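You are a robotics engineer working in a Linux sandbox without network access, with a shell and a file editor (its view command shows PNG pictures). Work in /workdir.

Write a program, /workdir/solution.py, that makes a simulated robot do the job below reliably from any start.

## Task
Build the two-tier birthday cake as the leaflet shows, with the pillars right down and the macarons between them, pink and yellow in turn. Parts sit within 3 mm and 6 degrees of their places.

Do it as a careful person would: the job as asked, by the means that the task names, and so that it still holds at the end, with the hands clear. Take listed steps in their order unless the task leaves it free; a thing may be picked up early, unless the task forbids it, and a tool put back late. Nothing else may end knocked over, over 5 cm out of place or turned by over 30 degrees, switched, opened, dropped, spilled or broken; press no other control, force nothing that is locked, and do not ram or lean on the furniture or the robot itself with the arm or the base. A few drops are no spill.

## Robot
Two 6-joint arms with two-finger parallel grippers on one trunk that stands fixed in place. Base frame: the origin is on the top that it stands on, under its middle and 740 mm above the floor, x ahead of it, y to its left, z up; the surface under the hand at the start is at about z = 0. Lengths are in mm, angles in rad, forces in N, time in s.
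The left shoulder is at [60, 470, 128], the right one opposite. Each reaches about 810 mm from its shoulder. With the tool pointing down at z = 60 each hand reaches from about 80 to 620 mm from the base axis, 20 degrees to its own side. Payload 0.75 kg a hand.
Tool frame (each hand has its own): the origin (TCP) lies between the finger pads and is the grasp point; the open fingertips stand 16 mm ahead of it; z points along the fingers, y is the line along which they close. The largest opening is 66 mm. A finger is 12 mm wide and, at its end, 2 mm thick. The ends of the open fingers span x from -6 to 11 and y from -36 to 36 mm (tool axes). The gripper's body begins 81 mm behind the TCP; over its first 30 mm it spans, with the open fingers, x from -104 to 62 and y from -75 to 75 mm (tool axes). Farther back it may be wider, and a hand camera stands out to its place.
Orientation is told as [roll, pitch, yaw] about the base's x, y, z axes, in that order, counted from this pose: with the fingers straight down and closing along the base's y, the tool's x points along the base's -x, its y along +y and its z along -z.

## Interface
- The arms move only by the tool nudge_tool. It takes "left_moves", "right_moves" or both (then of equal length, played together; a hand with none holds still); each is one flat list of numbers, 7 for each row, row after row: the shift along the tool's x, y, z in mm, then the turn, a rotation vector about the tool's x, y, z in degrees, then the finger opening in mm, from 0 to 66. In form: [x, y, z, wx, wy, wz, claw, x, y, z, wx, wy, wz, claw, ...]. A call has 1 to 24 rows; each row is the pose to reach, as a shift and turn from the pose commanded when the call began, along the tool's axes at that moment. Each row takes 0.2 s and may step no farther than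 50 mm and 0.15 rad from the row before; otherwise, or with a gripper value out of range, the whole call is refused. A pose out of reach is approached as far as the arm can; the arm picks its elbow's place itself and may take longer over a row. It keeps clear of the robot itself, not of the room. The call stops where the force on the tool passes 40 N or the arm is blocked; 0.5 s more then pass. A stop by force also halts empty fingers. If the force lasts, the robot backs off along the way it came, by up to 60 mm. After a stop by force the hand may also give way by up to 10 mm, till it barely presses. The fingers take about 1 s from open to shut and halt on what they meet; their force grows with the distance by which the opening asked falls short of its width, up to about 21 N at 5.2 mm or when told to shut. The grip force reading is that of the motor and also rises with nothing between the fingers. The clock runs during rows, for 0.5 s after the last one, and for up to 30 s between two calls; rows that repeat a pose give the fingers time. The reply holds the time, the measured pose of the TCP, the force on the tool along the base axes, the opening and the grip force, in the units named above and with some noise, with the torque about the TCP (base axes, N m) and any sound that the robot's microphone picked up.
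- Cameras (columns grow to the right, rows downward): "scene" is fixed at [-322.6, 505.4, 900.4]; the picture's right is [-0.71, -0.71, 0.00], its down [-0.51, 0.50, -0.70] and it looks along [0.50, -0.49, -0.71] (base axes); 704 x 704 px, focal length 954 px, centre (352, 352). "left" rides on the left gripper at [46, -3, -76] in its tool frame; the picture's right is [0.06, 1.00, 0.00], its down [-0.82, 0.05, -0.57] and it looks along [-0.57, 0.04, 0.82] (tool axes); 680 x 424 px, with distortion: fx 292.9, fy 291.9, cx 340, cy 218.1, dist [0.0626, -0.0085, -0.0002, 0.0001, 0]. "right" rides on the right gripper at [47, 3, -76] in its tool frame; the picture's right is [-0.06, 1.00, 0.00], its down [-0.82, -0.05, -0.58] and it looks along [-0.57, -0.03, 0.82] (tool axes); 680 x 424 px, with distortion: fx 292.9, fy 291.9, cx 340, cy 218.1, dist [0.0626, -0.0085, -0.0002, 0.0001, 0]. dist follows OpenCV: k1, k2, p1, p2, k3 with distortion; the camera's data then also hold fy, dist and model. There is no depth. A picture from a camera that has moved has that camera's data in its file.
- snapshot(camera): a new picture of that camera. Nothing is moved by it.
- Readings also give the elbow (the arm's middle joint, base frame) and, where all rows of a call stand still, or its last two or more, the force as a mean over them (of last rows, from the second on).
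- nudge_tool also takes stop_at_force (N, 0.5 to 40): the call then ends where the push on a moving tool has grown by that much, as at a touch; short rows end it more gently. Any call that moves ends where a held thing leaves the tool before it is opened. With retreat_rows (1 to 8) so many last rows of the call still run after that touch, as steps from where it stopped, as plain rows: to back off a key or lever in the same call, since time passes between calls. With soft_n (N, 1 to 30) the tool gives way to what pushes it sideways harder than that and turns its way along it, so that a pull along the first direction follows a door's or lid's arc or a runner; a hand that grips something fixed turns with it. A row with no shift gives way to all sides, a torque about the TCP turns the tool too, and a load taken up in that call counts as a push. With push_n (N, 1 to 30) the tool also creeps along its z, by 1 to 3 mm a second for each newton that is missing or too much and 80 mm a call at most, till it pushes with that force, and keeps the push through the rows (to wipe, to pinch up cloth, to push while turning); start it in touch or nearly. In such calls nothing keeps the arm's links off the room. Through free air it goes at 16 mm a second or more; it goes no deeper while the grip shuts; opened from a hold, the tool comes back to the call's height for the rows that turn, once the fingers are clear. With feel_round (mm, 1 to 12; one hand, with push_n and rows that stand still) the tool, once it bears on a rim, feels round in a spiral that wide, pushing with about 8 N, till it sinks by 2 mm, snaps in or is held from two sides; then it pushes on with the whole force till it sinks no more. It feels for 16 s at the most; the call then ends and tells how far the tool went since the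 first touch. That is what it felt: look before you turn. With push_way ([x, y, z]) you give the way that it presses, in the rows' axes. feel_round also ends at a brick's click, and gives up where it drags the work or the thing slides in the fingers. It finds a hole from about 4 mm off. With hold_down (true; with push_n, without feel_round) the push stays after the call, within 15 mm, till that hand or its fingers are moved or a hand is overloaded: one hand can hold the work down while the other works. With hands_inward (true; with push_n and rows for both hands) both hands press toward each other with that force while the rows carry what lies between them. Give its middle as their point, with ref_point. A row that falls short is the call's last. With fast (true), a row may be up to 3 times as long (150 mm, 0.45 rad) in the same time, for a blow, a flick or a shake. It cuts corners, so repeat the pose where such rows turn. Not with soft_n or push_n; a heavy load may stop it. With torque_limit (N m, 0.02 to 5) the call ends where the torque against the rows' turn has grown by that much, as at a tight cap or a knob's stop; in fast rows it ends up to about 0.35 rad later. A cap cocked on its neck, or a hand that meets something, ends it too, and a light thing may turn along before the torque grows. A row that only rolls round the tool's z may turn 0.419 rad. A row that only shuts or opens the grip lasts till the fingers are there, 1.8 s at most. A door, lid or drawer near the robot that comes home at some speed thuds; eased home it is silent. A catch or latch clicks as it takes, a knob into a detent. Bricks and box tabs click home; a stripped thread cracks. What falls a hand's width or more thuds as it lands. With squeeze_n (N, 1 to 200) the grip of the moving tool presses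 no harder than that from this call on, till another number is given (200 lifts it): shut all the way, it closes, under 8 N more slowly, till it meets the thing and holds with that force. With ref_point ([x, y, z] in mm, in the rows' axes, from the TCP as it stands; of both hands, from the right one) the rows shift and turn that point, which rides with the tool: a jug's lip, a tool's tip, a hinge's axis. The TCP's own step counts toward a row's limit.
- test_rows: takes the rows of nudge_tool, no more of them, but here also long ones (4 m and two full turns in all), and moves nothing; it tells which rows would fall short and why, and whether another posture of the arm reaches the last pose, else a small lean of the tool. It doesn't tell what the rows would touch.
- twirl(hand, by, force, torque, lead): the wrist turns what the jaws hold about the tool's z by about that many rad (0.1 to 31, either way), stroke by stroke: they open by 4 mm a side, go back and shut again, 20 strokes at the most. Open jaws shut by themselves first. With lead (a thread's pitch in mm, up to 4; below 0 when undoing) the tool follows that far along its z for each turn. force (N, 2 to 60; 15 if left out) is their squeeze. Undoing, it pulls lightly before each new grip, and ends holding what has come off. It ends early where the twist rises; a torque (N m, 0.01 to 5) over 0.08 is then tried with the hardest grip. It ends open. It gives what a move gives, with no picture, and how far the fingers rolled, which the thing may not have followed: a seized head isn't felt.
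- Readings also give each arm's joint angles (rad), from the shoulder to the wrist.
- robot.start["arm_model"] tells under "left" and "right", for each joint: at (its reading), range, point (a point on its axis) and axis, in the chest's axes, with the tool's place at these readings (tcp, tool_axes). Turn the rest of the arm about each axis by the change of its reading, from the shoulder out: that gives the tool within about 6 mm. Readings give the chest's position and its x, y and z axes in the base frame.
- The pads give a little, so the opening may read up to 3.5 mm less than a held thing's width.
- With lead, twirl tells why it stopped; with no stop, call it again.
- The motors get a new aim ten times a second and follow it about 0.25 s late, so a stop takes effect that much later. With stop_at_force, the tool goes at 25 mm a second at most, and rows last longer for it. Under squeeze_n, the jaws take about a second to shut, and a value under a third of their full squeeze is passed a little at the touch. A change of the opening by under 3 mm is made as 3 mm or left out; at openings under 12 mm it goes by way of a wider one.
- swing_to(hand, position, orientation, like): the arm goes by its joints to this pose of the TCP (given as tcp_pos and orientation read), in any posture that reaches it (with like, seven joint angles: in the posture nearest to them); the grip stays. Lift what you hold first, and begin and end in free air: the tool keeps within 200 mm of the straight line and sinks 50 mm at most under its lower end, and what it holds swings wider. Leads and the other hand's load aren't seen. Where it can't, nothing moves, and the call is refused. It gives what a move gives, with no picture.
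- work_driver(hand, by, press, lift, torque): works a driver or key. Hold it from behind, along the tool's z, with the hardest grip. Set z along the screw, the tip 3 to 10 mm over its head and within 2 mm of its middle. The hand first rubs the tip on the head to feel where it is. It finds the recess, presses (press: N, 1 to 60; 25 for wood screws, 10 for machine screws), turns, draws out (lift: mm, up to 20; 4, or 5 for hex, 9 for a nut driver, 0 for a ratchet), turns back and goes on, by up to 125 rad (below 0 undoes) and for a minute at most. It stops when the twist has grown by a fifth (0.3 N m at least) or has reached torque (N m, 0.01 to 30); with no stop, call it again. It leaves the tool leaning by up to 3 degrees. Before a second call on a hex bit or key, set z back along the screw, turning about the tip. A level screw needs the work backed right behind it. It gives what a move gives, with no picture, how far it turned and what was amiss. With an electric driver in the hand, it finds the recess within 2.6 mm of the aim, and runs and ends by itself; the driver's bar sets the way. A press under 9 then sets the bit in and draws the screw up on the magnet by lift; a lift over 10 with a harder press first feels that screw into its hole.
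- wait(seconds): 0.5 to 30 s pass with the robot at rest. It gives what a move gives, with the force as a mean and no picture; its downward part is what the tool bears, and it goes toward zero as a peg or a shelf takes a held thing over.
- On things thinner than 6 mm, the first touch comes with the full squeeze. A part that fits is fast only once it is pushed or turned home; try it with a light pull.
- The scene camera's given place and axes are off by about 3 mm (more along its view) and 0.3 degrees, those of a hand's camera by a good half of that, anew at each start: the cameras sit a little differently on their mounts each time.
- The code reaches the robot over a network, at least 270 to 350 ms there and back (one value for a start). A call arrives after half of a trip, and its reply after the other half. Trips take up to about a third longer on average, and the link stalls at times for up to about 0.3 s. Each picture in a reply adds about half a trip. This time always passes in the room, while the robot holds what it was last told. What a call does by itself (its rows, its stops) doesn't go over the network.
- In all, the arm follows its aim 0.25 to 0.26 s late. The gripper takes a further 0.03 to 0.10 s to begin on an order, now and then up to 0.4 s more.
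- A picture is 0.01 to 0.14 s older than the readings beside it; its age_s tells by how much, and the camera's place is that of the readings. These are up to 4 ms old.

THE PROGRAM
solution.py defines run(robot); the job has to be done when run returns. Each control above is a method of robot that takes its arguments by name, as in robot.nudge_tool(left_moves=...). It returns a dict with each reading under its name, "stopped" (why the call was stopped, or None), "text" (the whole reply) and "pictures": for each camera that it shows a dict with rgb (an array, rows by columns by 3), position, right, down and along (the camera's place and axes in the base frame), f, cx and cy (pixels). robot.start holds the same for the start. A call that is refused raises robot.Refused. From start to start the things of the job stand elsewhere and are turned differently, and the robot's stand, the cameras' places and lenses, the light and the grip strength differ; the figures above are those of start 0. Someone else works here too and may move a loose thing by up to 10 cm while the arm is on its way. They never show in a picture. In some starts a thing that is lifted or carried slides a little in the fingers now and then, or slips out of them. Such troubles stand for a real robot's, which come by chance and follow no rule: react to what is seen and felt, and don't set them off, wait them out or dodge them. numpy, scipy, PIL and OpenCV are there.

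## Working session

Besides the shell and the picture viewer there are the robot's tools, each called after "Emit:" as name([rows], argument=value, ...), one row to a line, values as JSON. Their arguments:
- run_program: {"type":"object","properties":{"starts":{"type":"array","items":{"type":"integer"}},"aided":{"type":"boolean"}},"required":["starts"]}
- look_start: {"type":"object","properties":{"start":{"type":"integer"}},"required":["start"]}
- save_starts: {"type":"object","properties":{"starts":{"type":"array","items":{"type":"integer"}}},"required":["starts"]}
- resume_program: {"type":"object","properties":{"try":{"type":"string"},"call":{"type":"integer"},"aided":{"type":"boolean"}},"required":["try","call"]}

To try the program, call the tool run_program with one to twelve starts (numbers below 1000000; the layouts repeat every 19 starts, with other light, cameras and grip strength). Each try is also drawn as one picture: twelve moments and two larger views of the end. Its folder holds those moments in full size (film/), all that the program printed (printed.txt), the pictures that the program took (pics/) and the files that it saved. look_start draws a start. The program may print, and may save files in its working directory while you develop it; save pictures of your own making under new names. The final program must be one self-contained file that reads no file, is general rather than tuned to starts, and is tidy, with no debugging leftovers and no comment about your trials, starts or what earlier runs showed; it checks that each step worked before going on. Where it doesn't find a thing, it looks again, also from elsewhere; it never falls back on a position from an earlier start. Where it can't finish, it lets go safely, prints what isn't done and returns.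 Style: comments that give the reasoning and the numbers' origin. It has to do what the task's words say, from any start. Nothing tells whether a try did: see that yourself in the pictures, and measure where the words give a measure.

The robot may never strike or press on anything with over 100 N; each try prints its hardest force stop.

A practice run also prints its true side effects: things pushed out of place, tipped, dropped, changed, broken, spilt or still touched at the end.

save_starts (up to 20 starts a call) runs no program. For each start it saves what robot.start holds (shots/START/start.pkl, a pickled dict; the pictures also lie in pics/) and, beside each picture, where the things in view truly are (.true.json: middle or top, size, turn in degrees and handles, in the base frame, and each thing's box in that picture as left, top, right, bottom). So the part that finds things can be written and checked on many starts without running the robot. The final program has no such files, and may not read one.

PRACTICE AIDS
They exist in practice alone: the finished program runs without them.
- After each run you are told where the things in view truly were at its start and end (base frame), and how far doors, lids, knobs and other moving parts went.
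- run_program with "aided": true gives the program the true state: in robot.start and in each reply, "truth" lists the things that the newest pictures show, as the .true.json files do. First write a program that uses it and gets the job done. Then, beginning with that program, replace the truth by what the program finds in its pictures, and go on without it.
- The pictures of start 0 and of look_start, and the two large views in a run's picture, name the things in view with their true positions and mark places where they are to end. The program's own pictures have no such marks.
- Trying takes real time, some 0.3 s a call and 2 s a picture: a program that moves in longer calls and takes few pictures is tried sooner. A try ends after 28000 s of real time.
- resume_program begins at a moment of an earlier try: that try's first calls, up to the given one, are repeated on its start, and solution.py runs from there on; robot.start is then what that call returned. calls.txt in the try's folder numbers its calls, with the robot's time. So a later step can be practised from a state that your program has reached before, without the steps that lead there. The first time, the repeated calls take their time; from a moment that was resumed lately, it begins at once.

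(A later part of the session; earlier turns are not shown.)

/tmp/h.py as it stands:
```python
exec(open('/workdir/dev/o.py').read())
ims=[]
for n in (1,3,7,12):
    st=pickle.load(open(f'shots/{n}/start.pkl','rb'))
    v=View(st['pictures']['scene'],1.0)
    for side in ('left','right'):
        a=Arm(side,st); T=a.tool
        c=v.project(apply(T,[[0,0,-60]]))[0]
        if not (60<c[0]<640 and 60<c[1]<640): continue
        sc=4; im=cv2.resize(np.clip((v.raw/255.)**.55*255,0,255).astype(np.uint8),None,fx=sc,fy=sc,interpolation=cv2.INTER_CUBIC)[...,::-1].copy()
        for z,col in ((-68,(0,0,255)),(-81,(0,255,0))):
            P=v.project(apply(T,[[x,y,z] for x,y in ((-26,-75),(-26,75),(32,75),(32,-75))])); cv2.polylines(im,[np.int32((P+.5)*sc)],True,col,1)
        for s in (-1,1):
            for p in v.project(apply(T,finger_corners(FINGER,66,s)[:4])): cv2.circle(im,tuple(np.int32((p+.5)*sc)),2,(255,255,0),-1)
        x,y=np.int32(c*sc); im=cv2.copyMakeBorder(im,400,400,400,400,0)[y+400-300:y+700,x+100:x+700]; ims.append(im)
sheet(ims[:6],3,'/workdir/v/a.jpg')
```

```bash
cd /workdir; cat src/70_skills.py
```

```text
# ------------------------------------------------------------------------------------------------
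# Handling
# ------------------------------------------------------------------------------------------------

# How far a part may sit from where it was gripped (mm and rad, in the tool's axes), and from where it
# was seen to have slipped to. The pads centre it in y.
AS_GRIPPED = np.array([0.6, 0.5, 0.6, 0.01, 0.01, 0.01])
AS_SLIPPED = np.array([2.5, 0.6, 2.5, 0.02, 0.06, 0.02])
WIDE_VIEW = (290, 340, 400)      # from this far a camera has all of a cake in its picture
NEAR_VIEW = (150, 190, 240, 300)
# N of squeeze. Cake and macarons dent from 7 N on, and the limit is passed by a newton or two.
SQUEEZES = {TIER: 5.0, **dict.fromkeys(MACARONS.values(), 4.0), **dict.fromkeys(RODS, 200.0)}
LEAST_GAP = 0.35        # of a held part's width; pads and soft parts give, and the opening is read at the tips
CARRIED_SQUASH = 0.19   # the tier is this much lower while it hangs in the fingers, and springs back
# Guesses at how a part has slipped: its slide (mm), its swing (rad), and the odds of that.
SLIPS = ((0, 0, 0.85), (10, 0, 0.85), *((slide, swing, 0.7) for slide in (0, 10) for swing in (-0.3, 0.3)))
MOST_DROOP = 10.0       # degrees; to make up for more, the hand would have to reach into the macarons


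def in_hand(arm, local, spread):
    """Expects the held part at this pose in the tool's frame, but for a slide on the pads and a turn about them."""
    thing = arm.held
    thing.put(arm.tool @ local, arm, thing.error.value[6])
    thing.doubt(spread + np.eye(6)[3] * 0.05 * (thing.shape is TIER), arm.tool[:3, :3], apply(inverse(local), PAD))
    # It sinks most easily along itself, and the star can roll about its stick.
    thing.error.cov[2, 2] += 1.0
    thing.error.cov[5, 5] += 0.04 ** 2 * (thing.shape is STAR)
    return thing


def mismatch(thing, frame, seat):
    """How far a part's pose is from its seat: its middle sideways and upward in mm, and its turn in degrees."""
    offset, middle = inverse(seat) @ frame, UP * thing.shape.long / 2
    shift = apply(offset, middle) - middle
    twist = wrap(np.degrees(bearing(offset[:3, 0])), thing.shape.spin) if thing.shape.spin > 15 else 0
    return length(shift[:2]), shift[2], np.hypot(np.degrees(np.arccos(min(offset[2, 2], 1))), twist)


def seat_on(base, seat):
    """A seat's pose in the base frame; it sinks with its base's squash."""
    return shifted(base.frame() @ seat, -UP * base.error.value[6] * (TIER_TOP - 8))


class Handler(Finder):
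    """Takes parts and sets them down, looking at each step."""

    lift = None       # the tool's poses with which the tier was last lifted

    def choose_pick(self, things, seat, least=-np.inf, gone=()):
        """The part, the arm and the tool's pose that serve best to fill a seat, if their score is over `least`."""
        shape = things[0].shape
        grips = sorted(grips_of(shape), key=lambda grip: -firmness(shape, grip))
        room, rooms = self.room([*things, *gone]), {thing: self.room([thing, *gone]) for thing in things}
        found = (least, None)
        near, far = sorted(self.arms, key=lambda arm: length(arm.shoulder - things[0].place))
        for (arm, detour), grip in itertools.product(((near, 0), (far, 2)), grips):
            merit = firmness(shape, grip) - detour
            if found[0] < ENOUGH_GAP - 1.5 + merit:
                setting = best_setting(arm, room, shape, seat, grip)[0]
                for thing in things if setting + merit > found[0] else ():
                    picking, tool = best_pick(arm, rooms[thing], thing, grip)
                    found = best([found, (min(setting, picking) + merit, (thing, arm, tool))])
        return found if found[1] else NONE

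    def watch(self, arm, tools, targets, distances):
        """Posts the other hand's camera where it sees the targets from across this hand's own view.

        This hand will go through these poses meanwhile; the first is the one to be seen best.
        Returns the arms whose cameras see the work.
        """
        helper, targets = self.other(arm), np.atleast_2d(targets)
        busy = [arm.solve(tool, arm.angles) for tool in tools]
        own = heading(bearing(targets.mean(axis=0) - apply(tools[0], arm.camera[:3, 3])))
        helper.opening = WIDE_OPEN
        if self.post(helper, targets, lambda sight: 2 * abs(np.cross(sight, own)[2]) - 2 * abs(sight[2] + 0.6), distances, busy):
            return [arm, helper]
        dbg('   NO HELPER')
        return [arm]

    # Taking and letting go

    def close_in(self, arm, thing, grip, ways, eyes):
        """Brings the open fingers around a part, with a look at it from each of these ways back."""
        for way in ways:
            self.move(arm, backed(taking(thing, grip), way))
            on_top(thing, 3.0, 0.03 * (thing.shape is TIER or is_lying(thing.frame())))
            views = [self.look(eye) for eye in eyes]
            dbg('      close', record(self, views, [thing]))
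            if agreement(self.measure(views, [thing]), thing) < BORNE_OUT:
                self.move(arm, backed(arm.tool, max(STAND_OFF - way, 1)))
                raise Trouble(f"the {thing.shape.name} is not where it was")
        tool = taking(thing, grip)
        self.move(arm, tool, step=8.0)
        miss = self.settle(arm, tool, PAD, sideways=1.2, upright=1.5, tries=4)
        dbg('   around', miss, self.robot.near(thing))
        if length(miss) > 3.5:
            self.move(arm, backed(tool, STAND_OFF))
            raise Trouble(f"the fingers do not get around the {thing.shape.name}")

    def holds(self, arm, shape):
        return LEAST_GAP * shape.width < arm.read_gap < shape.width + 4

    def shut_on(self, arm, thing):
        opening = arm.opening
        self.grip(arm, 0, squeeze_n=SQUEEZES[thing.shape])
        if not self.holds(arm, thing.shape):
            dbg('   shut at', arm.read_gap)
            self.grip(arm, opening)
            self.move(arm, backed(arm.tool, STAND_OFF), step=12.0)
            raise Trouble(f"the fingers did not get the {thing.shape.name}")
        # The pads have pushed it to their middle.
        local = inverse(arm.tool) @ thing.frame()
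        aside = apply(local, apply(inverse(local), PAD) * UP)[1]
        thing.put(arm.tool @ shifted(local, [0, -aside, 0]), arm)
        arm.held, arm.hold = thing, (thing.local, AS_GRIPPED)

    def let_go(self, arm, holder=None):
        """Opens the fingers and draws them back; the part stays with its new holder."""
        thing, arm.held = arm.held, None
        if thing.holder is arm:
            thing.put(thing.frame(), holder)
        self.grip(arm, thing.shape.width + PLAY)
        self.move(arm, backed(arm.tool, OFF_THE_PLATE if thing.shape is TIER else STAND_OFF), step=12.0)

    def note_slip(self, arm, views):
        """Tries whether the part fits the pictures clearly better at a clearly different spot in the fingers."""
        def trial(local, spread, reaches):
            tally = self.match(views, [in_hand(arm, local, spread)], reaches)
            for view in views:
                view.error.value = view.arm.bias.copy()
            count = sum(borne_out.sum() for _, borne_out in tally.values())
            return agreement(tally, thing), agreement(tally, thing) * np.sqrt(count)

        thing, (was, spread) = arm.held, arm.hold
        hinge, down = np.eye(3)[0 if thing.shape is TIER else 1], -arm.tool[2, :3] * [1, 0, 1]
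        share, score = trial(was, spread, (8, 4, 2))
        found, points = (score, arm.hold), thing_balls(thing.shape)[:, :3]
        sights = np.array([unit(point - arm.camera[:3, 3]) for point in apply(was, points)])
        for slide, swing, odds in SLIPS:
            if share < (0.6 if swing else 0.85):
                guess = pose(PAD + slide * down, turn(hinge * swing)) @ pose(-PAD) @ was
                seen, score = trial(guess, 2 * AS_SLIPPED, (24, 12, 4, 2))
                # A change along the line of sight hardly shows, and is too easily imagined.
                if np.linalg.norm(np.cross(apply(thing.local, points) - apply(was, points), sights), axis=1).mean() > 2.0:
                    share, found = max(share, seen), best([found, (odds * score, (thing.local, AS_SLIPPED))])
        dbg('      hyp', 'SLIPPED' * (found[1] is not arm.hold), '%.2f' % share)
        arm.hold = found[1]

    def gauge(self, arm, eyes, others=()):
        """Measures how a part sits in the fingers, along with other things that are in view."""
        thing, views = arm.held, [self.look(eye) for eye in eyes]
        if not self.holds(arm, thing.shape):
            raise Trouble(f"the {thing.shape.name} has slipped out")
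        dbg('      gauge', record(self, views, [thing, *others]), (was := arm.hold[0]) is None or '')
        # The hand's own camera tells a slip best; but it sees the tier only edge-on, and that keeps sinking.
        self.note_slip(arm, views if thing.shape is TIER else views[:1])
        tally = self.measure(views, [in_hand(arm, *arm.hold), *others])
        if thing.shape is TIER:
            arm.hold = (thing.local, AS_SLIPPED)
        dbg('      slip', apply(inverse(was) @ thing.local, apply(inverse(was), PAD)) - apply(inverse(was), PAD), np.degrees(turn_of(inverse(was) @ thing.local)), 'gap', arm.read_gap)
        if agreement(tally, thing) < 0.3:
            raise Trouble(f"the {thing.shape.name} is not to be seen in the fingers")
        return tally

    def pick(self, arm, thing, tool):
        shape, grip = thing.shape, inverse(thing.frame()) @ tool
        self.rest(self.other(arm))
        # The fingers open as wide as leaves them no less room outside than inside.
        room = self.room([thing])
        arm.opening = shape.width + max((18, 14, PLAY), key=lambda play: min(
            play / 2, room.gap(moved(raised(tool), hand_balls(shape.width + play))) + 1))
        self.travel(arm, backed(tool, LOOK_OFF))
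        self.close_in(arm, thing, grip, (LOOK_OFF, STAND_OFF, 14.0), [arm])
        rise = 12 if is_lying(thing.frame()) or not shape.spike else shape.spike + 14
        self.shut_on(arm, thing)
        if not self.move(arm, shifted(arm.tool, UP * rise), step=10.0):
            raise Trouble(f"the {shape.name} did not come up")
        self.gauge(arm, [arm])

    def pick_tier(self, seat):
        tier = self.tier
        if tier not in self.things or self.cake not in self.things:
            raise Trouble("a cake is not to be seen")
        room = self.room([tier])
        choices = [(best_carrying(arm, room, tier.frame(), seat), arm) for arm in self.arms]
        (_, grip), arm = max(choices, key=lambda choice: choice[0][0] - 0.005 * length(choice[1].shoulder - tier.place))
        if grip is None:
            raise Trouble("neither hand can bring the top tier to its place")
        dbg('PICK tier', arm.side, _, np.degrees(bearing((tier.frame() @ grip)[:3, 2])), grip[2, 1], 'call', self.robot.n, self.robot.t)
        lift = lifting(tier.frame() @ grip)
        self.rest(self.other(arm))
        arm.opening = OPEN_FOR_PLATE
        self.travel(arm, backed(lift[0], 70))
        eyes = self.watch(arm, [lift[0], lift[-1]], tier.place + UP * 52, WIDE_VIEW)
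        self.close_in(arm, tier, inverse(tier.frame()) @ lift[0], (70, 30), eyes)
        self.lift = lift = lifting(tier.frame() @ grip)
        self.shut_on(arm, tier)
        # The grip tightens only slowly as the weight comes on it, so the lift is slow and has a pause.
        # The rolling rim can be mistaken for a slip, which stops a call; the gauge below tells.
        for stages in (lift[1:3], lift[3:]):
            for _ in range(3):
                if self.move(arm, *[tool for tool in stages if tool[2, 3] > arm.tool[2, 3] or tool is stages[-1]], step=3.0):
                    break
            self.take(self.robot.wait(seconds=1.5))
        arm.hold = (inverse(grip), AS_SLIPPED)
        tier.put(arm.tool @ inverse(grip), arm, CARRIED_SQUASH)
        self.gauge(arm, eyes)
        droop = np.degrees(np.arccos(min(tier.frame()[2, 2], 1)))
        dbg('   held droop %.1f squash %.3f' % (droop, tier.error.value[6]), self.robot.near(tier))
        if droop > MOST_DROOP:
            self.put_back(arm)
            raise Trouble("the top tier hung too far down")
        return arm

    def put_back(self, arm):
        """Undoes the tier's lift. The fingers open half way down, for rolling back would wring the plate."""
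        stand = shifted(self.riser.frame(), UP * RISER_TOP)
        lift = [shifted(tool, (stand - self.lift[-1] @ self.tier.local)[:3, 3] * [1, 1, 0]) for tool in self.lift]
        self.move(arm, *level_way(arm.tool, lift[-1]), step=10.0)
        self.move(arm, *lift[-2:1:-1], step=4.0)
        arm.held = None
        self.tier.put(stand)
        self.grip(arm, 21)
        self.move(arm, *lift[1::-1], step=4.0)
        self.grip(arm, OPEN_FOR_PLATE)
        self.move(arm, backed(arm.tool, 70), step=8.0)

    # Setting down

    def lay_aside(self, arm):
        """Lowers a part onto a free spot of the work top, so that it does not fall when let go."""
        if arm.keeps_level:
            return self.put_back(arm)
        thing, side = arm.held, np.sign(arm.shoulder[1])
        room, found, balls = self.room(), NONE, thing_balls(thing.shape)
        for x, y, spin in itertools.product(range(120, 421, 30), range(80, 411, 30), range(-180, 180, 45)):
            tool = pose([x, side * y, 0], about_z(np.radians(spin)) @ arm.tool[:3, :3])
            lowest = moved(tool, np.vstack([moved(thing.local, balls), hand_balls(thing.shape.width + PLAY)]))
            tool = shifted(tool, UP * (1 - (lowest[:, 2] - lowest[:, 3]).min()))
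            around = room.distances(apply(tool @ thing.local, balls[:, :3])).min()
            if min(around, 110) > found[0]:
                fits = ease(arm, room, [(raised(tool), 40), (shifted(tool, 50 * UP), 40), (backed(tool, STAND_OFF), 40)])
                found = best([found, (min(around, 110) + fits - ENOUGH_GAP, tool)])
        if found is NONE:
            raise Trouble(f"there is no place to lay the {thing.shape.name} aside")
        self.travel(arm, shifted(found[1], 50 * UP))
        self.move(arm, found[1], step=5.0)
        self.let_go(arm)

    def set_down(self, arm, base, seat):
        """Puts the held part into its seat, which is a pose in the frame of the base."""
        thing = arm.held
        shape = thing.shape
        if shape is TIER:
            frame = nearest(spun(shape, seat_on(base, seat)), thing.frame())
        else:
            frame = best_setting(arm, self.room(), shape, seat_on(base, seat), inverse(thing.local))[1]
        seat = seat @ inverse(seat_on(base, seat)) @ frame

        def tool_at(rise):
            return shifted(seat_on(base, seat), UP * rise) @ inverse(thing.local)

        def miss():
            marks = [rod.doubt([0.7, 0.7, 0.3, 0.01, 0.01, 0]) for rod in self.riders(base) if rod.shape in RODS]
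            tally = self.gauge(arm, eyes, [on_top(base, 2.0, 0.01), *marks])
            if agreement(tally, base) < BORNE_OUT:
                raise Trouble(f"the {base.shape.name} is not where it was")
            dbg('   miss', np.round(mismatch(thing, thing.frame(), seat_on(base, seat)), 2), 'agree %.2f %.2f' % (agreement(tally, thing), agreement(tally, base)), self.robot.near(thing))
            return mismatch(thing, thing.frame(), seat_on(base, seat))

        if shape is TIER:
            self.rest(self.other(arm), priority=False)
            if not self.move(arm, *level_way(arm.tool, tool_at(shape.spike + HOVER)), step=10.0):
                raise Trouble(f"the {arm.side} arm was held up on its way")
        else:
            self.travel(arm, tool_at(shape.spike + HOVER))
        rim = apply(frame, UP * shape.spike)
        if shape in RODS:
            targets = rim + np.outer([2, 7, 12], UP)
        else:
            targets = rim + (ring(60, 25, 8) if shape is TIER else ring(18, 12, 12))
        tools = [tool_at(shape.spike + 3), tool_at(0), backed(tool_at(0), STAND_OFF)]
        eyes = self.watch(arm, tools, targets, WIDE_VIEW if shape is TIER else NEAR_VIEW)
        miss()
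        # Each small move ends a little differently, so what is not good enough is tried again.
        for attempt in range(8):
            over = tool_at(shape.spike + (3.5 if shape.spike else 2.5))
            self.move(arm, over, step=6.0)
            self.settle(arm, over, thing.local[:3, 3], tries=3)
            sideways, rise, angle = miss()
            tip = length((thing.place - seat_on(base, seat)[:3, 3])[:2]) if shape.spike else sideways
            if tip > 0.9 + 0.15 * attempt or angle > 2.0 + 0.2 * attempt:
                continue
            # The cake is never pressed: parts are let go just over their seat, and settle by their weight.
            if self.lower(arm, tool_at) if shape.spike else rise < 4.5:
                if shape is not TIER or miss()[1] < 3.5:
                    break
        else:
            raise Trouble(f"the {shape.name} could not be aimed at its place")
        self.let_go(arm, base)
        thing.put(nearest(spun(shape, seat_on(base, seat)), base.frame()), base, 0.02 * (shape is TIER))
        self.check_seats([self.look(eye) for eye in eyes], base, [thing])

    def lower(self, arm, tool_at):
        """Goes down in stages. The arm is soft, so it lags where the part is held up; then it goes back."""
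        spike = arm.held.shape.spike
        for rise in np.linspace(spike - 5, 1.0, int(spike / 20) + 2):
            free = self.move(arm, tool_at(rise), step=4.0)
            dbg('   lowered %.1f' % rise, arm.tool[:3, 3] - tool_at(rise)[:3, 3], arm.force, self.robot.near(arm.held))
            if not free or arm.tool[2, 3] - tool_at(rise)[2, 3] > 4.0:
                self.move(arm, tool_at(spike + 6), step=5.0)
                return False
        return True

    def check_seats(self, views, base, things):
        """Measures how parts sit in their base. One that is not there is no longer known."""
        for thing in things:
            thing.doubt([2, 2, 2, 0.04, 0.04, 0.06 * (thing.shape.spin > 15)], pivot=UP * thing.shape.spike)
        dbg('      check', record(self, views, [on_top(base, 1.5, 0.01), *things]))
        tally = self.measure(views, [on_top(base, 1.5, 0.01), *things])
        for thing in things:
            dbg('   seated', thing.shape.name, thing.local[:3, 3], np.degrees(turn_of(thing.local)), 'squash %.3f' % thing.error.value[6], 'agree %.2f %.2f' % (agreement(tally, thing), agreement(tally, base)), self.robot.near(thing))
            if agreement(tally, thing, BORNE_OUT) < 0.3:
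                raise Trouble(f"a {thing.shape.name} is not where it was put")
```

```bash
cd /workdir; cat src/80_job.py; cat dev/full.py; cat dev/h.py; cat dev/o.py
```

```text
# ------------------------------------------------------------------------------------------------
# The job
# ------------------------------------------------------------------------------------------------

SETBACKS = 14
STOPOVER = 5.0        # mm of clearance that it is worth to set a part down twice
# A part may be 3 mm and 6 degrees off. At first only two thirds of that is let pass, since the
# measuring errs too; a part that has been set more than once has to pass with more.
LEEWAYS = (0.66, 0.66, 0.8, 0.9, 1.0)


class Step:
    """One part of the leaflet's steps: what goes where on which cake."""

    def __init__(self, shape, base, place, spin=0.0):
        self.shape, self.base, self.seat = shape, base, pose(place - UP * shape.spike, about_z(spin))
        self.part, self.tries = None, 0

    @property
    def done(self):
        if self.part is None or self.part.holder is not self.base:
            return False
        sideways, rise, angle = mismatch(self.part, self.part.frame(), seat_on(self.base, self.seat))
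        leeway = LEEWAYS[min(self.tries, len(LEEWAYS) - 1)]
        # A part in a hole, or on the pillars, can only be right or far off; a macaron can lie anywhere.
        if self.shape.spike:
            return max(sideways, rise) < 5 and angle < 6 * max(leeway, self.shape is not STAR)
        return sideways < 3 * leeway and rise < 5 and angle < 6


class Builder(Handler):
    def __init__(self, robot):
        super().__init__(robot)
        self.steps, self.step = [], None
        self.setbacks = []       # the step at which each of them came

    def read_leaflet(self):
        """Pillars, macarons, top tier, star, candles. Of like parts the far ones go first, while the way is free."""
        def far_first(places, arm):
            return sorted(places, key=lambda place: -length(apply(self.cake.frame(), place) - arm.shoulder))

        steps = [Step(PILLAR, self.cake, hole) for hole in far_first(PILLAR_HOLES, self.left)]
        for place in far_first(ring(MACARON_RING, CAKE_TOP, 4), self.right):
            steps.append(Step(MACARONS["pink" if abs(place[1]) > 1 else "yellow"], self.cake, place))
        steps.append(Step(TIER, self.cake, UP * (CAKE_TOP - PILLAR.spike + PILLAR.long + TIER.spike)))
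        steps.append(Step(STAR, self.tier, STAR_HOLE, np.pi / 2))
        return steps + [Step(CANDLE, self.tier, CANDLE_HOLES[k]) for k in (0, 3, 1, 2)]

    def next_step(self):
        """The first that is not done. What is under the top tier is out of reach once that is on."""
        if any(arm.held for arm in self.arms):
            return self.step
        steps = [step for step in self.steps if step.base is self.tier or self.tier.holder is not self.cake]
        return next((step for step in steps if not step.done and step.tries <= len(LEEWAYS)), None)

    def stopovers(self, step):
        """Where a part can wait for another grip: the star turned in its hole, other parts in a free seat."""
        if step.shape is STAR:
            return [step.seat @ pose(axes=about_z(spin)) for spin in np.radians([90, 60, 120, 30, 150])]
        return [other.seat for other in self.steps if other.shape is step.shape and other is not step and not other.done]

    def plan(self, step):
        """The part, the arm, the tool's pose and the seat to go to: its own, or a stopover if that is much easier."""
        placed = [other.part for other in self.steps if other.done]
        parts = [thing for thing in self.things if thing.shape is step.shape and thing not in placed]
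        if not parts or step.base not in self.things:
            raise Trouble(f"a {step.shape.name} or its place is not to be seen")
        # A part that is on the cake but not in its place would be in the way.
        parts = [part for part in parts if part.holder is step.base] or parts
        score, choice = self.choose_pick(parts, seat_on(step.base, step.seat))
        found = (score, choice and (*choice, step.seat))
        for seat in self.stopovers(step):
            if found[0] < ENOUGH_GAP - 2 - STOPOVER:
                waiting = Thing(step.shape, seat_on(step.base, seat), step.base)
                onward = self.choose_pick([waiting], seat_on(step.base, step.seat), found[0] + STOPOVER, parts)[0]
                score, choice = self.choose_pick(parts, waiting.frame(), found[0] + STOPOVER) if onward > NONE[0] else NONE
                found = best([found, (min(score, onward) - STOPOVER, choice and (*choice, seat))])
        if found[1] is None:
            raise Trouble(f"neither hand can bring a {step.shape.name} to its place")
        dbg('   choice %.1f' % found[0], 'STOPOVER' * (found[1][3] is not step.seat))
        return found[1]

    def do(self, step):
        arm, seat = next((arm for arm in self.arms if arm.held), None), step.seat
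        if arm is None and step.shape is TIER:
            arm = self.pick_tier(seat_on(step.base, seat))
        elif arm is None:
            thing, arm, tool, seat = self.plan(step)
            dbg('PICK', thing.shape.name, arm.side, gname(inverse(thing.frame()) @ tool), 'call', self.robot.n, self.robot.t)
            self.pick(arm, thing, tool)
        if step.shape is not TIER:
            seats = (seat for seat in [seat, step.seat] + self.stopovers(step)
                     if best_setting(arm, self.room(), step.shape, seat_on(step.base, seat), inverse(arm.held.local)) is not NONE)
            seat = next(seats, None)
        if seat is None:
            self.lay_aside(arm)
            raise Trouble(f"the {step.shape.name} cannot be set down as it is held")
        for other in self.steps:
            other.part = arm.held if other is step else None if other.part is arm.held else other.part
        self.set_down(arm, step.base, seat)
        step.tries += 1

    def inspect(self, base):
        parts = [step.part for step in self.steps if step.base is base]
        top = base.place + UP * (CAKE_TOP + 60 if base is self.cake else TIER_TOP + 100)
        self.check_seats(self.circle(top, ((-0.8, 0.6), (0.8, 0.6)), (190, 240, 290)), base, [part for part in parts if part])

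    def work(self):
        """Does the steps in their order, with a look at all that is done before the top tier and at the end."""
        inspected = False
        while True:
            self.step = step = self.next_step()
            dbg('=== STEP', step and self.steps.index(step), 'call', self.robot.n, 't', self.robot.t, keep(self))
            if not inspected and (step is None or step.shape is TIER and self.tier.holder is None):
                self.inspect(self.tier if step is None else self.cake)
                inspected = True
            elif step is None:
                return
            else:
                self.do(step)
                inspected = False

    def recover(self):
        """After a setback: feels what the hands still hold, and looks at everything anew."""
        self.take(self.robot.wait(seconds=0.5))
        for arm in self.arms:
            if arm.held and arm.read_gap < LEAST_GAP * arm.held.shape.width:
                self.things.remove(arm.held)
                arm.held.put(NOWHERE)
                arm.held = None
        for arm in self.arms:
            if arm.held and self.setbacks.count(self.step) > 2:
                self.lay_aside(arm)
            if not arm.held:
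                self.rest(arm)
                arm.opening = WIDE_OPEN
        self.take_stock(self.survey())

    def build(self):
        while len(self.setbacks) < SETBACKS:
            try:
                if self.steps:
                    self.recover()
                else:
                    for arm in self.arms:
                        self.anchor(arm)
                    for arm in self.arms:
                        self.rest(arm)
                    self.get_bearings()
                    self.steps = self.read_leaflet()
                return self.work()
            except (Trouble, self.robot.Refused) as trouble:
                print(f"Setback: {trouble}")
                dbg('!!! SETBACK', trouble, 'call', self.robot.n, 't', self.robot.t)
                self.setbacks.append(self.step)

    def leave(self):
        """Lets go of what is still held, takes the hands away and tells what is not done."""
        for arm in self.arms:
            try:
                if arm.held:
                    self.lay_aside(arm)
                self.rest(arm)
            except (Trouble, self.robot.Refused) as trouble:
                print(f"The {arm.side} hand is not clear: {trouble}")
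        undone = [step.shape.name for step in self.steps if not step.done] if self.steps else ["everything"]
        print("Not done: " + ", ".join(undone) if undone else "The cake is built.")


def run(robot):
    builder = Builder(robot)
    builder.build()
    builder.leave()
SETBACKS=4
def run(robot):
    R=Spy(robot); S=Builder(R)
    try: S.build(); S.leave()
    except Exception: dbg(traceback.format_exc()); print(traceback.format_exc()[-500:])
    dbg('END call',R.n,'t',R.t,keep(S))
# ---- dev harness ----
import pickle, time, traceback, os, re
COUNT={'white cake pillar':4,'red candle':4,'pink macaron':2,'yellow macaron':2}
PICS={}
np.set_printoptions(suppress=True,linewidth=220,precision=2)
def dbg(*a):
    with open('dbg.txt','a') as f: print(*a,file=f)
class Spy:
    """wraps robot: keeps all replies and truth"""
    def __init__(s,r): s.r=r; s.start=r.start; s.Refused=r.Refused; s.truth={}; s.all={}; s.hands={}; s.seen={}; s.log=[]; s.t=0; s.note(r.start); s.n=0
    def note(s,o):
        names={t['name'] for t in o.get('truth',[])}
        for n in names:
            new=[t for t in o['truth'] if t['name']==n]
            for t in new:
                old=s.all.setdefault(n,[]); c=np.array(t['centre'],float)
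                near=min([length(c-u) for u in old] or [0])
                hands=min([length(c-h) for h in s.hands.values()] or [999])
                if near>3 and hands>75 and (len(old)>=COUNT.get(n,1)): dbg('   ~~MOVED',n,c,'by %.0f'%near,'call',getattr(s,'n',0))
                if near>3 or not old: old.append(c)
            s.truth[n]=new
        for k in ('left','right'):
            if k+'_tcp_pos' in o: s.hands[k]=np.array(o[k+'_tcp_pos'])
        for l in o.get('text','').split('\n'):
            if l and not l.startswith(('time_s','left_','right_','chest','truth')):
                key=re.sub(r'[-\d.]+','#',l)[:60]
                if s.seen.get(key,0)<3: dbg('   ~~TEXT',getattr(s,'n',0),l[:300])
                s.seen[key]=s.seen.get(key,0)+1
        s.t=o.get('time_s',s.t)
    def near(s,thing):
        nm={'pillar':'white cake pillar','candle':'red candle','star':'gold star topper','top tier':'small white cake'}.get(thing.shape.name,thing.shape.name)
        T=s.truth.get(nm)
        if not T: return ''
        c=apply(thing.frame(),[0,0,getattr(thing.shape,'long',38 if nm[0]=='s' else 21)/2]); t=min(T,key=lambda t:length(np.array(t['centre'])-c))
        return 'TRUE %s tilt %s yaw %s est-true %s'%(t['centre'],t['tilt'],t['yaw'],np.round(c-t['centre'],1))
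    def __getattr__(s,n):
        f=getattr(s.r,n)
        def g(**k):
            o=f(**k); s.note(o); s.n+=1; s.last=o
            if n=='snapshot':
                rgb=o['pictures'][k['camera']]['rgb']; nm='p%04d.png'%s.n; cv2.imwrite(nm,rgb[...,::-1],[16,1]); PICS[id(rgb)]=(nm,rgb)
                while len(PICS)>40: PICS.pop(next(iter(PICS)))
            return o
        return g
def eye(arm,target,dist,yaw,lean,pixel=(340,130)):
    ax=tool_axes(yaw,lean); cam=arm.camera
    ray=cam[:3,:3]@unit([(pixel[0]-340)/292,(pixel[1]-218)/292,1])
    return pose(np.array(target)-ax@(cam[:3,3]+ray*dist),ax)
def rep(B,arm,goal,tag):
    T=arm.tool
    dbg('%-10s %s t%.1f miss'%(tag,arm.side[0],B.robot.t),T[:3,3]-goal[:3,3],np.degrees(turn_of(T[:3,:3]@goal[:3,:3].T)),'dq',(arm.angles-arm.solve(goal,arm.angles))*1e3,'q',arm.angles,'F',arm.force,'gap',arm.gap)
def table_gain(view):
    px=view.raw[:130].reshape(-1,3).astype(float)
    return px
def dump(obj,name):
    class P(pickle.Pickler):
        def persistent_id(s,o):
            if isinstance(o,type) and globals().get(o.__name__) is o and o.__module__==Unknown.__module__: return o.__name__
            if isinstance(o,Spy): return 'None'
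            if isinstance(o,np.ndarray) and id(o) in PICS: return 'pic:'+PICS[id(o)][0]
            if isinstance(o,np.ndarray) and o.dtype==np.float32 and o.ndim==3 and o.shape[0]==424: return 'None'
            if isinstance(o,np.ndarray) and o.dtype==np.uint8 and o.shape==(424,680): return ('mask',cv2.imencode('.png',o)[1].tobytes())
            if isinstance(o,Shape) and SHAPES.get(o.name) is o: return 'shape:'+o.name
            if type(o).__name__=='Robot': return 'None'
    with open(name,'wb') as f: P(f).dump(obj)
def load(name):
    class U(pickle.Unpickler):
        def persistent_load(s,n):
            if isinstance(n,tuple): return cv2.imdecode(np.frombuffer(n[1],np.uint8),0)
            if n.startswith('pic:'): return cv2.imread(os.path.dirname(name)+'/'+n[4:])[...,::-1].copy()
            return SHAPES.get(n[6:]) if n.startswith("shape:") else globals().get(n)
    with open(name,'rb') as f: return U(f).load()

SHAPES={s.name:s for s in [*globals().values(),*MACARONS.values()] if isinstance(s,Shape)}
LOG=[]
_fit=fit
_measure=Scene.measure
def _logged(S,views,things,*a,**k):
    ta=_measure(S,views,things,*a,**k)
    try:
        ims=[]; room=Room(list(dict.fromkeys(S.things+things)))
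        for v in views if SAVE_FITS else []:
            im=np.clip(v.rgb,0,255).astype(np.uint8)[...,::-1].copy(); im=cv2.resize(im,None,fx=1.5,fy=1.5,interpolation=cv2.INTER_CUBIC)
            for t in things:
                fr=t.drawn(views); pts,nr,num=outline(v,t.pieces,fr)
                if len(pts): ok=room.in_sight(v.camera[:3,3],apply(fr,pts),t); pts,nr,num=pts[ok],nr[ok],num[ok]
                if not len(pts): continue
                px=v.project(apply(fr,pts)); e,g=seek_edges(v,px,nr,np.array([t.pieces[n][0] for n in num]),2)
                for p,q,ok in zip(px,e,g): cv2.circle(im,tuple(int(u) for u in np.round((p+.5)*1.5-.5)),1,(0,255,0) if ok and np.linalg.norm(p-q)<1.3 else (0,0,255),-1)
            cs,_=cv2.findContours(cv2.resize(v.blocked,im.shape[1::-1],interpolation=cv2.INTER_NEAREST),cv2.RETR_LIST,cv2.CHAIN_APPROX_SIMPLE); cv2.drawContours(im,cs,-1,(255,255,0),1)
            ims.append(im)
        if ims:
            LOG.append(0); cv2.imwrite('fit%03d.jpg'%len(LOG),np.hstack(ims),[1,80]); dbg('      fit%03d'%len(LOG),' '.join('%s %.2f'%(t.shape.name,agreement(ta,t)) for t in things))
    except Exception: dbg(traceback.format_exc())
    return ta
Scene.measure=_logged
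SAVE_FITS=True
T0=time.time()
def keep(S):
    dump(S,'st%03d.pkl'%S.robot.n); return 'real %.0f cpu %.0f'%(time.time()-T0,time.process_time())

RECS=[]
def record(S,views,things):
    RECS.append(0); nm='rec%03d.pkl'%len(RECS); dump((S,views,things,dict(S.robot.truth)),nm); return nm

def gname(g):
    p=apply(g,PAD); h=g[:2,1]
    return 'h%.0f/%.0f%s'%(p[2],np.degrees(np.arctan2(-g[2,0],-g[2,2])),'s' if abs(h[0])>.9 else '')
exec(open('/workdir/dev/dv.py').read()); fit=_fit
exec(open('/workdir/dev/w.py').read())
STARTS=(19,21,23,24,25,28,29,30,33,34,36,37)
dbg=print
def quiet():
    global dbg; dbg=lambda *a:None
def getsv(n):
    D=load(f'/workdir/runs/030_start{n}/sv.pkl')
    for v in D['views']+D['close']: v.balance(1.0)
    return D
def prep(n):
    D=getsv(n); V=D['views']; S=D['S']
    for arm in S.arms:
        own=[v for v in V if v.arm is arm]; g=CELLS[50:190:4,90:350:4]
        arm.gain=128/np.median(np.vstack([v.sample(v.project(g))[v.shows(v.project(g))] for v in own]),0)
        for v in V+D['close']:
            if v.arm is arm: v.balance(arm.gain)
    return D,V,S
def fingers(v):
    arm=v.arm; b=v.blocked.copy(); v.blocked[:]=0
    ends = Shape("fingers", [("black", finger_corners(FINGER, v.gap, side)) for side in (-1, 1)], [])
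    f = Thing(ends, arm.tool, arm).doubt([0.3, 0.05, 0.3, 0, 0, 0], arm.tool[:3, :3])
    a=agreement(_fit([v], [f], (10, 6, 3, 2), [arm.calibration]), f); v.blocked=b; return a
def upgrade(S,views=()):
    for a in S.arms:
        c=a.calibration
        if len(c.value)==15:
            c.value=np.insert(c.value,9,[0,0]); c.cov=np.insert(np.insert(c.cov,[9,9],0,0),[9,9],0,1); c.cov[9,9]=c.cov[10,10]=1; c.expected=c.value.copy()
    for t in S.stock+[S.riser]+S.things:
        if not hasattr(t.error,'expected'): t.error.expected=t.error.value.copy()
    for v in views:
        v.cached=(None,None); v.balance(v.arm.gain)
        if not hasattr(v.error,'expected'): v.error.expected=np.zeros(6)
def getrec(d,n):
    S,V,th,T=load('%s/rec%03d.pkl'%(d,n)); upgrade(S,V); return S,V,th,T
NM={'pillar':'white cake pillar','candle':'red candle','star':'gold star topper','top tier':'small white cake','large cake':'large blue cake'}
def true_of(t,T,c=None):
    c=t.place if c is None else c
    return min(T.get(NM.get(t.shape.name,t.shape.name),[{'centre':[9e3]*3}]),key=lambda u:length(np.array(u['centre'])-c))
```

```bash
cd /workdir; grep -v "~~MOVED" runs/033_start45/dbg.txt | sed -n 1,200p | cut -c1-190 | grep -n -i "pillar\|bearings\|SETBACK\|STEP" | head -70; cat dev/fits.py
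```

```text
54:      test pillar block [202.34 304.92   0.  ] -74 [0.82 0.88 0.88 0.89 0.82]
55:      test pillar [184.06 369.58   4.  ] -74 [0.82]
56:      test pillar [195.89 326.21   4.  ] -74 [0.83]
57:      test pillar [209.48 282.86   4.  ] -74 [0.79]
58:      test pillar [221.34 239.71   4.  ] -74 [0.88]
76:bearings rec001.pkl [0.38 0.4  0.43 0.07 0.07 0.1 ]
85:      test pillar block [202.4  303.41   0.  ] -74 [0.88 0.89 0.82 0.87 0.87]
86:      test pillar [183.16 368.68   4.  ] -74 [0.91]
87:      test pillar [195.12 325.3    4.  ] -74 [0.84]
88:      test pillar [208.39 282.02   4.  ] -74 [0.87]
89:      test pillar [220.82 238.67   4.  ] -74 [0.88]
95:=== STEP 0 call 51 t 115.2 real 282 cpu 53
97:PICK pillar left h78/30 call 51 115.2
99:      fit001 pillar 1.00
101:      fit002 pillar 0.98
103:      fit003 pillar 0.91
107:      fit004 pillar 0.72
111:      fit005 pillar 0.83 large cake 0.92
116:      fit006 pillar 0.81 large cake 0.93
121:      fit007 pillar 0.75 large cake 0.91
129:      fit008 large cake 0.93 pillar 0.98
130:   seated pillar [ 41.28 -41.01  12.46] [-0.49 -0.87 -0.  ] squash 0.000 agree 0.98 0.93 TRUE [280.0, 20.0, 67.0] tilt 0 yaw 146.0 est-true [6.8 5.  0.5]
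131:=== STEP 1 call 87 t 204.4 real 354 cpu 57
133:PICK pillar left h78/30 call 87 204.4
135:      fit009 pillar 1.00
137:      fit010 pillar 0.98
139:      fit011 pillar 0.83
143:      fit012 pillar 0.86
147:      fit013 pillar 0.88 large cake 0.87 pillar 0.98
152:      fit014 pillar 0.76 large cake 0.86 pillar 0.94
160:      fit015 large cake 0.83 pillar 0.97
161:   seated pillar [-39.92 -39.32  12.21] [0.19 0.05 0.  ] squash 0.000 agree 0.97 0.83 TRUE [201.0, 26.0, 67.0] tilt 0 yaw -34.0 est-true [5.8 5.1 0.2]
162:=== STEP 2 call 115 t 253.9 real 408 cpu 60
164:PICK pillar left h78/30 call 115 253.9
166:      fit016 pillar 0.94
168:      fit017 pillar 0.97
170:      fit018 pillar 0.86
174:      fit019 pillar 0.86
178:      fit020 pillar 0.77 large cake 0.93 pillar 0.94 pillar 0.98
183:      fit021 pillar 0.68 large cake 0.94 pillar 0.93 pillar 0.96
191:      fit022 large cake 0.95 pillar 0.93
192:   seated pillar [40.7  39.74 12.98] [-0.11 -0.59 -0.  ] squash 0.000 agree 0.93 0.95 TRUE [285.0, 99.0, 67.0] tilt 0 yaw -19.0 est-true [5.  5.4 1. ]
193:=== STEP 3 call 144 t 303.7 real 460 cpu 63
195:PICK pillar left h78/30 call 144 303.7
197:      fit023 pillar 0.17
198:!!! SETBACK the pillar is not where it was call 150 t 320.9
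import sys,glob,cv2,numpy as np
# fits.py RUN cols scale n1 n2 ...
d=glob.glob('/workdir/runs/%s*'%sys.argv[1])[0]; cols=int(sys.argv[2]); sc=float(sys.argv[3]); ims=[]
for n in sys.argv[4:]:
    im=cv2.imread(d+'/fit%03d.jpg'%int(n))
    for k in range(im.shape[1]//1020):
        p=cv2.resize(im[:,k*1020:(k+1)*1020],None,fx=sc,fy=sc,interpolation=cv2.INTER_AREA); cv2.putText(p,n,(5,20),0,.7,(0,255,255),2); ims.append(p)
H,W=ims[0].shape[:2]; rows=-(-len(ims)//cols); M=np.zeros((H*rows,W*cols,3),np.uint8)
for k,i in enumerate(ims): M[k//cols*H:k//cols*H+H,k%cols*W:k%cols*W+W]=i
cv2.imwrite('/workdir/v/a.jpg',M,[1,90])
```

```bash
cd /workdir; python3 dev/fits.py 033_start45 2 0.6 22 23 24 25
```

```text
(no output)
```

View /workdir/v/a.jpg

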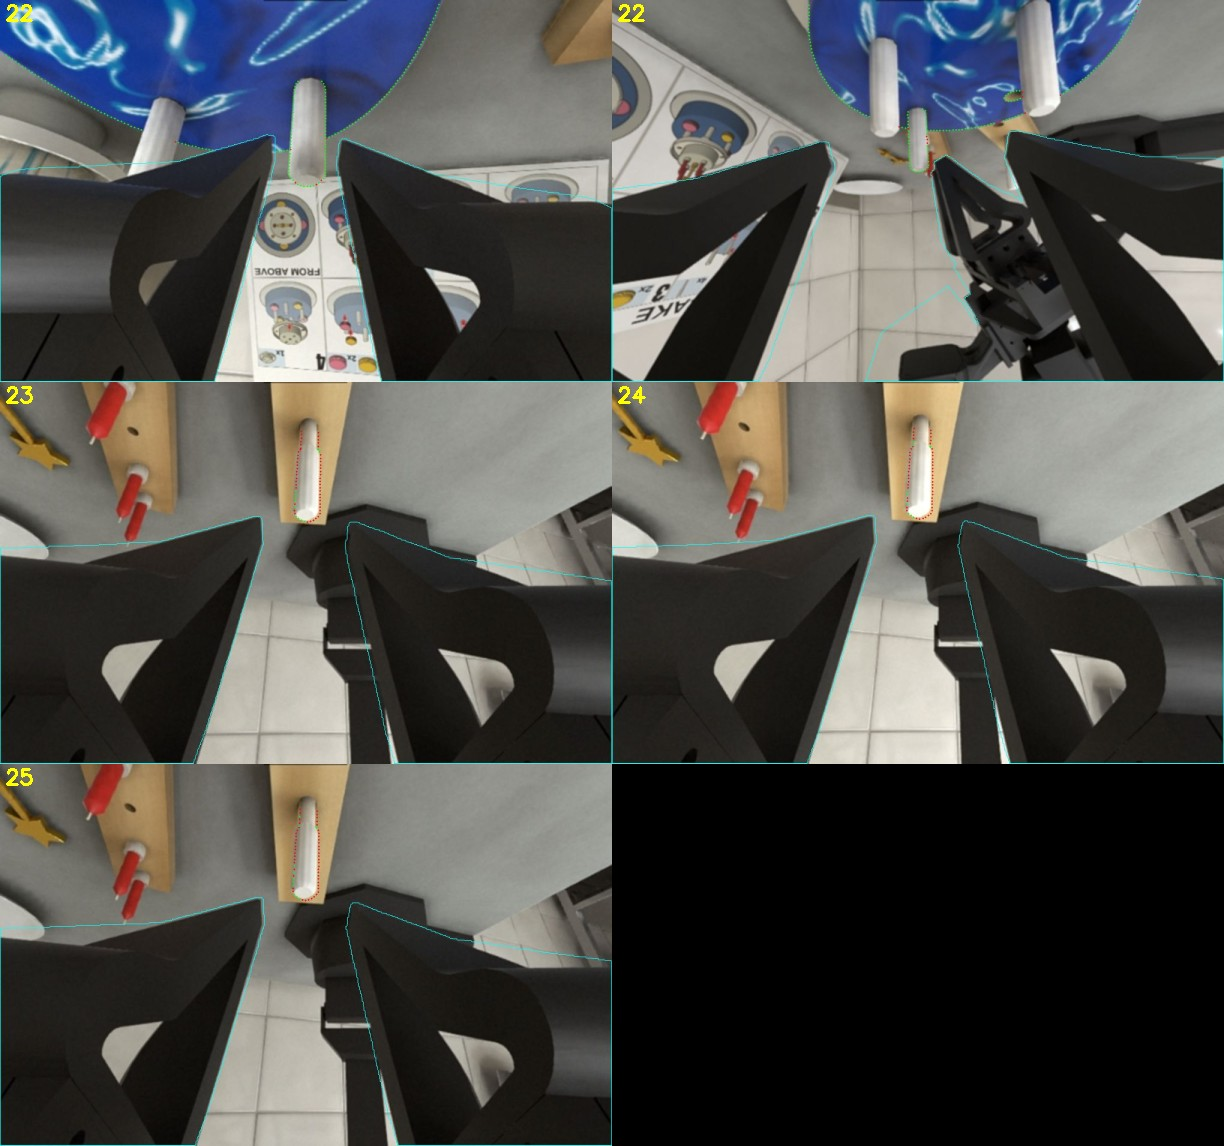

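```bash
cd /workdir; grep -v "~~MOVED" runs/033_start45/dbg.txt | sed -n 193,400p | cut -c1-190 | grep  -i "pillar\|bearings\|SETBACK\|STEP" | head -50
```

```text
=== STEP 3 call 144 t 303.7 real 460 cpu 63
PICK pillar left h78/30 call 144 303.7
      fit023 pillar 0.17
!!! SETBACK the pillar is not where it was call 150 t 320.9
      test pillar block [202.22 303.93   0.  ] -73 [0.87 0.87]
      test pillar [206.28  29.13  12.24] -4 [0.9]
      test pillar [290.6  103.62  12.68] -4 [1.]
      test pillar [207.81 282.03   4.  ] -73 [0.89]
      test pillar [285.33  23.61  12.47] -4 [0.95]
=== STEP 3 call 175 t 378.1 real 517 cpu 70
PICK pillar left h78/30 call 175 378.1
      fit024 pillar 0.14
!!! SETBACK the pillar is not where it was call 180 t 393.5
      test pillar block [201.69 303.71   0.  ] -73 [0.88 0.79]
      test pillar [205.98  29.79  12.24] -4 [0.95]
      test pillar [290.49 103.56  12.68] -4 [0.97]
      test pillar [207.37 282.03   4.  ] -73 [0.8]
      test pillar [285.27  23.92  12.47] -4 [0.88]
=== STEP 3 call 205 t 448.1 real 577 cpu 76
PICK pillar left h78/30 call 205 448.1
      fit025 pillar 0.17
!!! SETBACK the pillar is not where it was call 210 t 463.8
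      test pillar block [201.74 303.61   0.  ] -73 [0.85 0.84]
      test pillar [205.98  29.11  12.24] -4 [0.86]
      test pillar [290.51 103.34  12.68] -4 [0.99]
      test pillar [207.65 282.05   4.  ] -73 [0.91]
      test pillar [285.37  23.72  12.47] -4 [0.93]
=== STEP 3 call 235 t 520.0 real 640 cpu 82
PICK pillar left h78/30 call 235 520.0
      fit026 pillar 0.20
!!! SETBACK the pillar is not where it was call 240 t 536.0
```

```bash
cd /workdir; grep -n "close rec" runs/033_start45/dbg.txt | tail -4; cat dev/dv.py dev/w.py | head -60
```

```text
199:      close rec024.pkl
223:      close rec025.pkl
247:      close rec026.pkl
271:      close rec027.pkl
"""dev helpers: load src modules, draw overlays"""
import sys,os,glob,pickle,json
import numpy as np, cv2
np.set_printoptions(suppress=True,linewidth=200,precision=2)
for f in sorted(glob.glob('/workdir/src/*.py')): exec(compile(open(f).read(),f,'exec'))
exec(open('/workdir/dev/h.py').read()); SAVE_FITS=False
def overlay(view,things,views=None,sc=2,box=None):
    im=cv2.resize(np.clip(view.rgb,0,255).astype(np.uint8),None,fx=sc,fy=sc,interpolation=cv2.INTER_CUBIC)[...,::-1].copy()
    for t in things:
        fr=t.drawn(views or [view]); pts,nr,num=outline(view,t.pieces,fr)
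        if not len(pts): continue
        px=view.project(apply(fr,pts)); e,g=seek_edges(view,px,nr,np.array([t.pieces[n][0] for n in num]),2)
        for p,q,ok in zip(px,e,g):
            cv2.circle(im,tuple(int(v) for v in np.round((p+.5)*sc-.5)),1,(0,255,0) if ok and np.linalg.norm(p-q)<1.3 else (0,0,255),-1)
    if view.blocked.any():
        cs,_=cv2.findContours(cv2.resize(view.blocked,None,fx=sc,fy=sc,interpolation=cv2.INTER_NEAREST),cv2.RETR_LIST,cv2.CHAIN_APPROX_SIMPLE); cv2.drawContours(im,cs,-1,(255,255,0),1)
    if box: im=im[int(box[1]*sc):int(box[3]*sc),int(box[0]*sc):int(box[2]*sc)]
    return im
def sheet(ims,cols,out):
    H=max(i.shape[0] for i in ims);W=max(i.shape[1] for i in ims)
    rows=-(-len(ims)//cols); M=np.zeros((H*rows,W*cols,3),np.uint8)
    for k,i in enumerate(ims): M[k//cols*H:k//cols*H+i.shape[0],k%cols*W:k%cols*W+i.shape[1]]=i
    cv2.imwrite(out,M)
def measure(views,make,x0,sig,things,iters=6,also=(),reach=2):
    """fit shape numbers x (make(x) sets things' pieces) by alternating with pose fits: coordinate search on edge misses"""
    from scipy.optimize import least_squares
    x=np.array(x0,float)
    for it in range(iters):
        make(x); M=[]
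        for v in views:
            for t in things:
                fr=t.frame([v]); pts,nr,num=outline(v,t.pieces,fr)
                if len(pts)<5: continue
                e,g=seek_edges(v,v.project(apply(fr,pts)),nr,np.array([t.pieces[n][0] for n in num]),reach)
                # each point follows its two nearest corners (segment) 
                W=[]
                for p,n in zip(pts[g],num[g]):
                    C=t.pieces[n][1]; D=C-p; d=np.linalg.norm(D,axis=1)+1e-9; U=D/d[:,None]; G=U@U.T; G=G+1e-6*(d[:,None]+d[None]); a,b=np.unravel_index(G.argmin(),G.shape); W.append((n,a,b,d[a]/(d[a]+d[b])))
                if W: M.append((v,t,W,nr[g],e[g]))
        us=[v.error for v in views]+[t.error for t in things]; 
        u0=[u.value.copy() for u in us]
        def res(y):
            make(y[:len(x)]); out=[(y[:len(x)]-x0)/sig]
            for k,u in enumerate(us):
                u.value=y[len(x)+6*k:len(x)+6*k+6].copy(); out.append(u.value/(VIEW_SPREAD*3 if k<len(views) else things[k-len(views)].sp))
            for v,t,W,nr,e in M:
                off=np.r_[0,np.cumsum([len(p[1]) for p in t.pieces])]; C=np.vstack([p[1] for p in t.pieces]); W=np.array(W); n=W[:,0].astype(int)
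                P=C[off[n]+W[:,1].astype(int)]*(1-W[:,3:])+C[off[n]+W[:,2].astype(int)]*W[:,3:]
                out.append(np.nan_to_num(((v.project(apply(t.frame([v]),P))-e)*nr).sum(1))/0.5)
            return np.concatenate(out)
        y0=np.r_[x,np.concatenate(u0)]
        sc=np.r_[sig,np.tile(VIEW_SPREAD,len(views)),np.concatenate([t.sp for t in things])]; y=y0
        for _ in range(2):
            r=res(y); J=np.array([(res(y+0.01*sc*e)-r)/.01 for e in np.eye(len(y))]).T; w=1/(1+(r/1.5)**2); w[:len(y)]=1
            y=y-sc*np.linalg.solve(J.T@(J*w[:,None]),J.T@(w*r))
        r=res(y); x=y[:len(x)]
        if it==iters-1: print(it,x,'med %.2f'%(0.5*np.median(abs(r))),len(r))
    return x
def measure2(groups,make,x0,sig,iters=6,reach=2,room=None,vs=1):
    """groups: list of (views, things); shape numbers x shared"""
```

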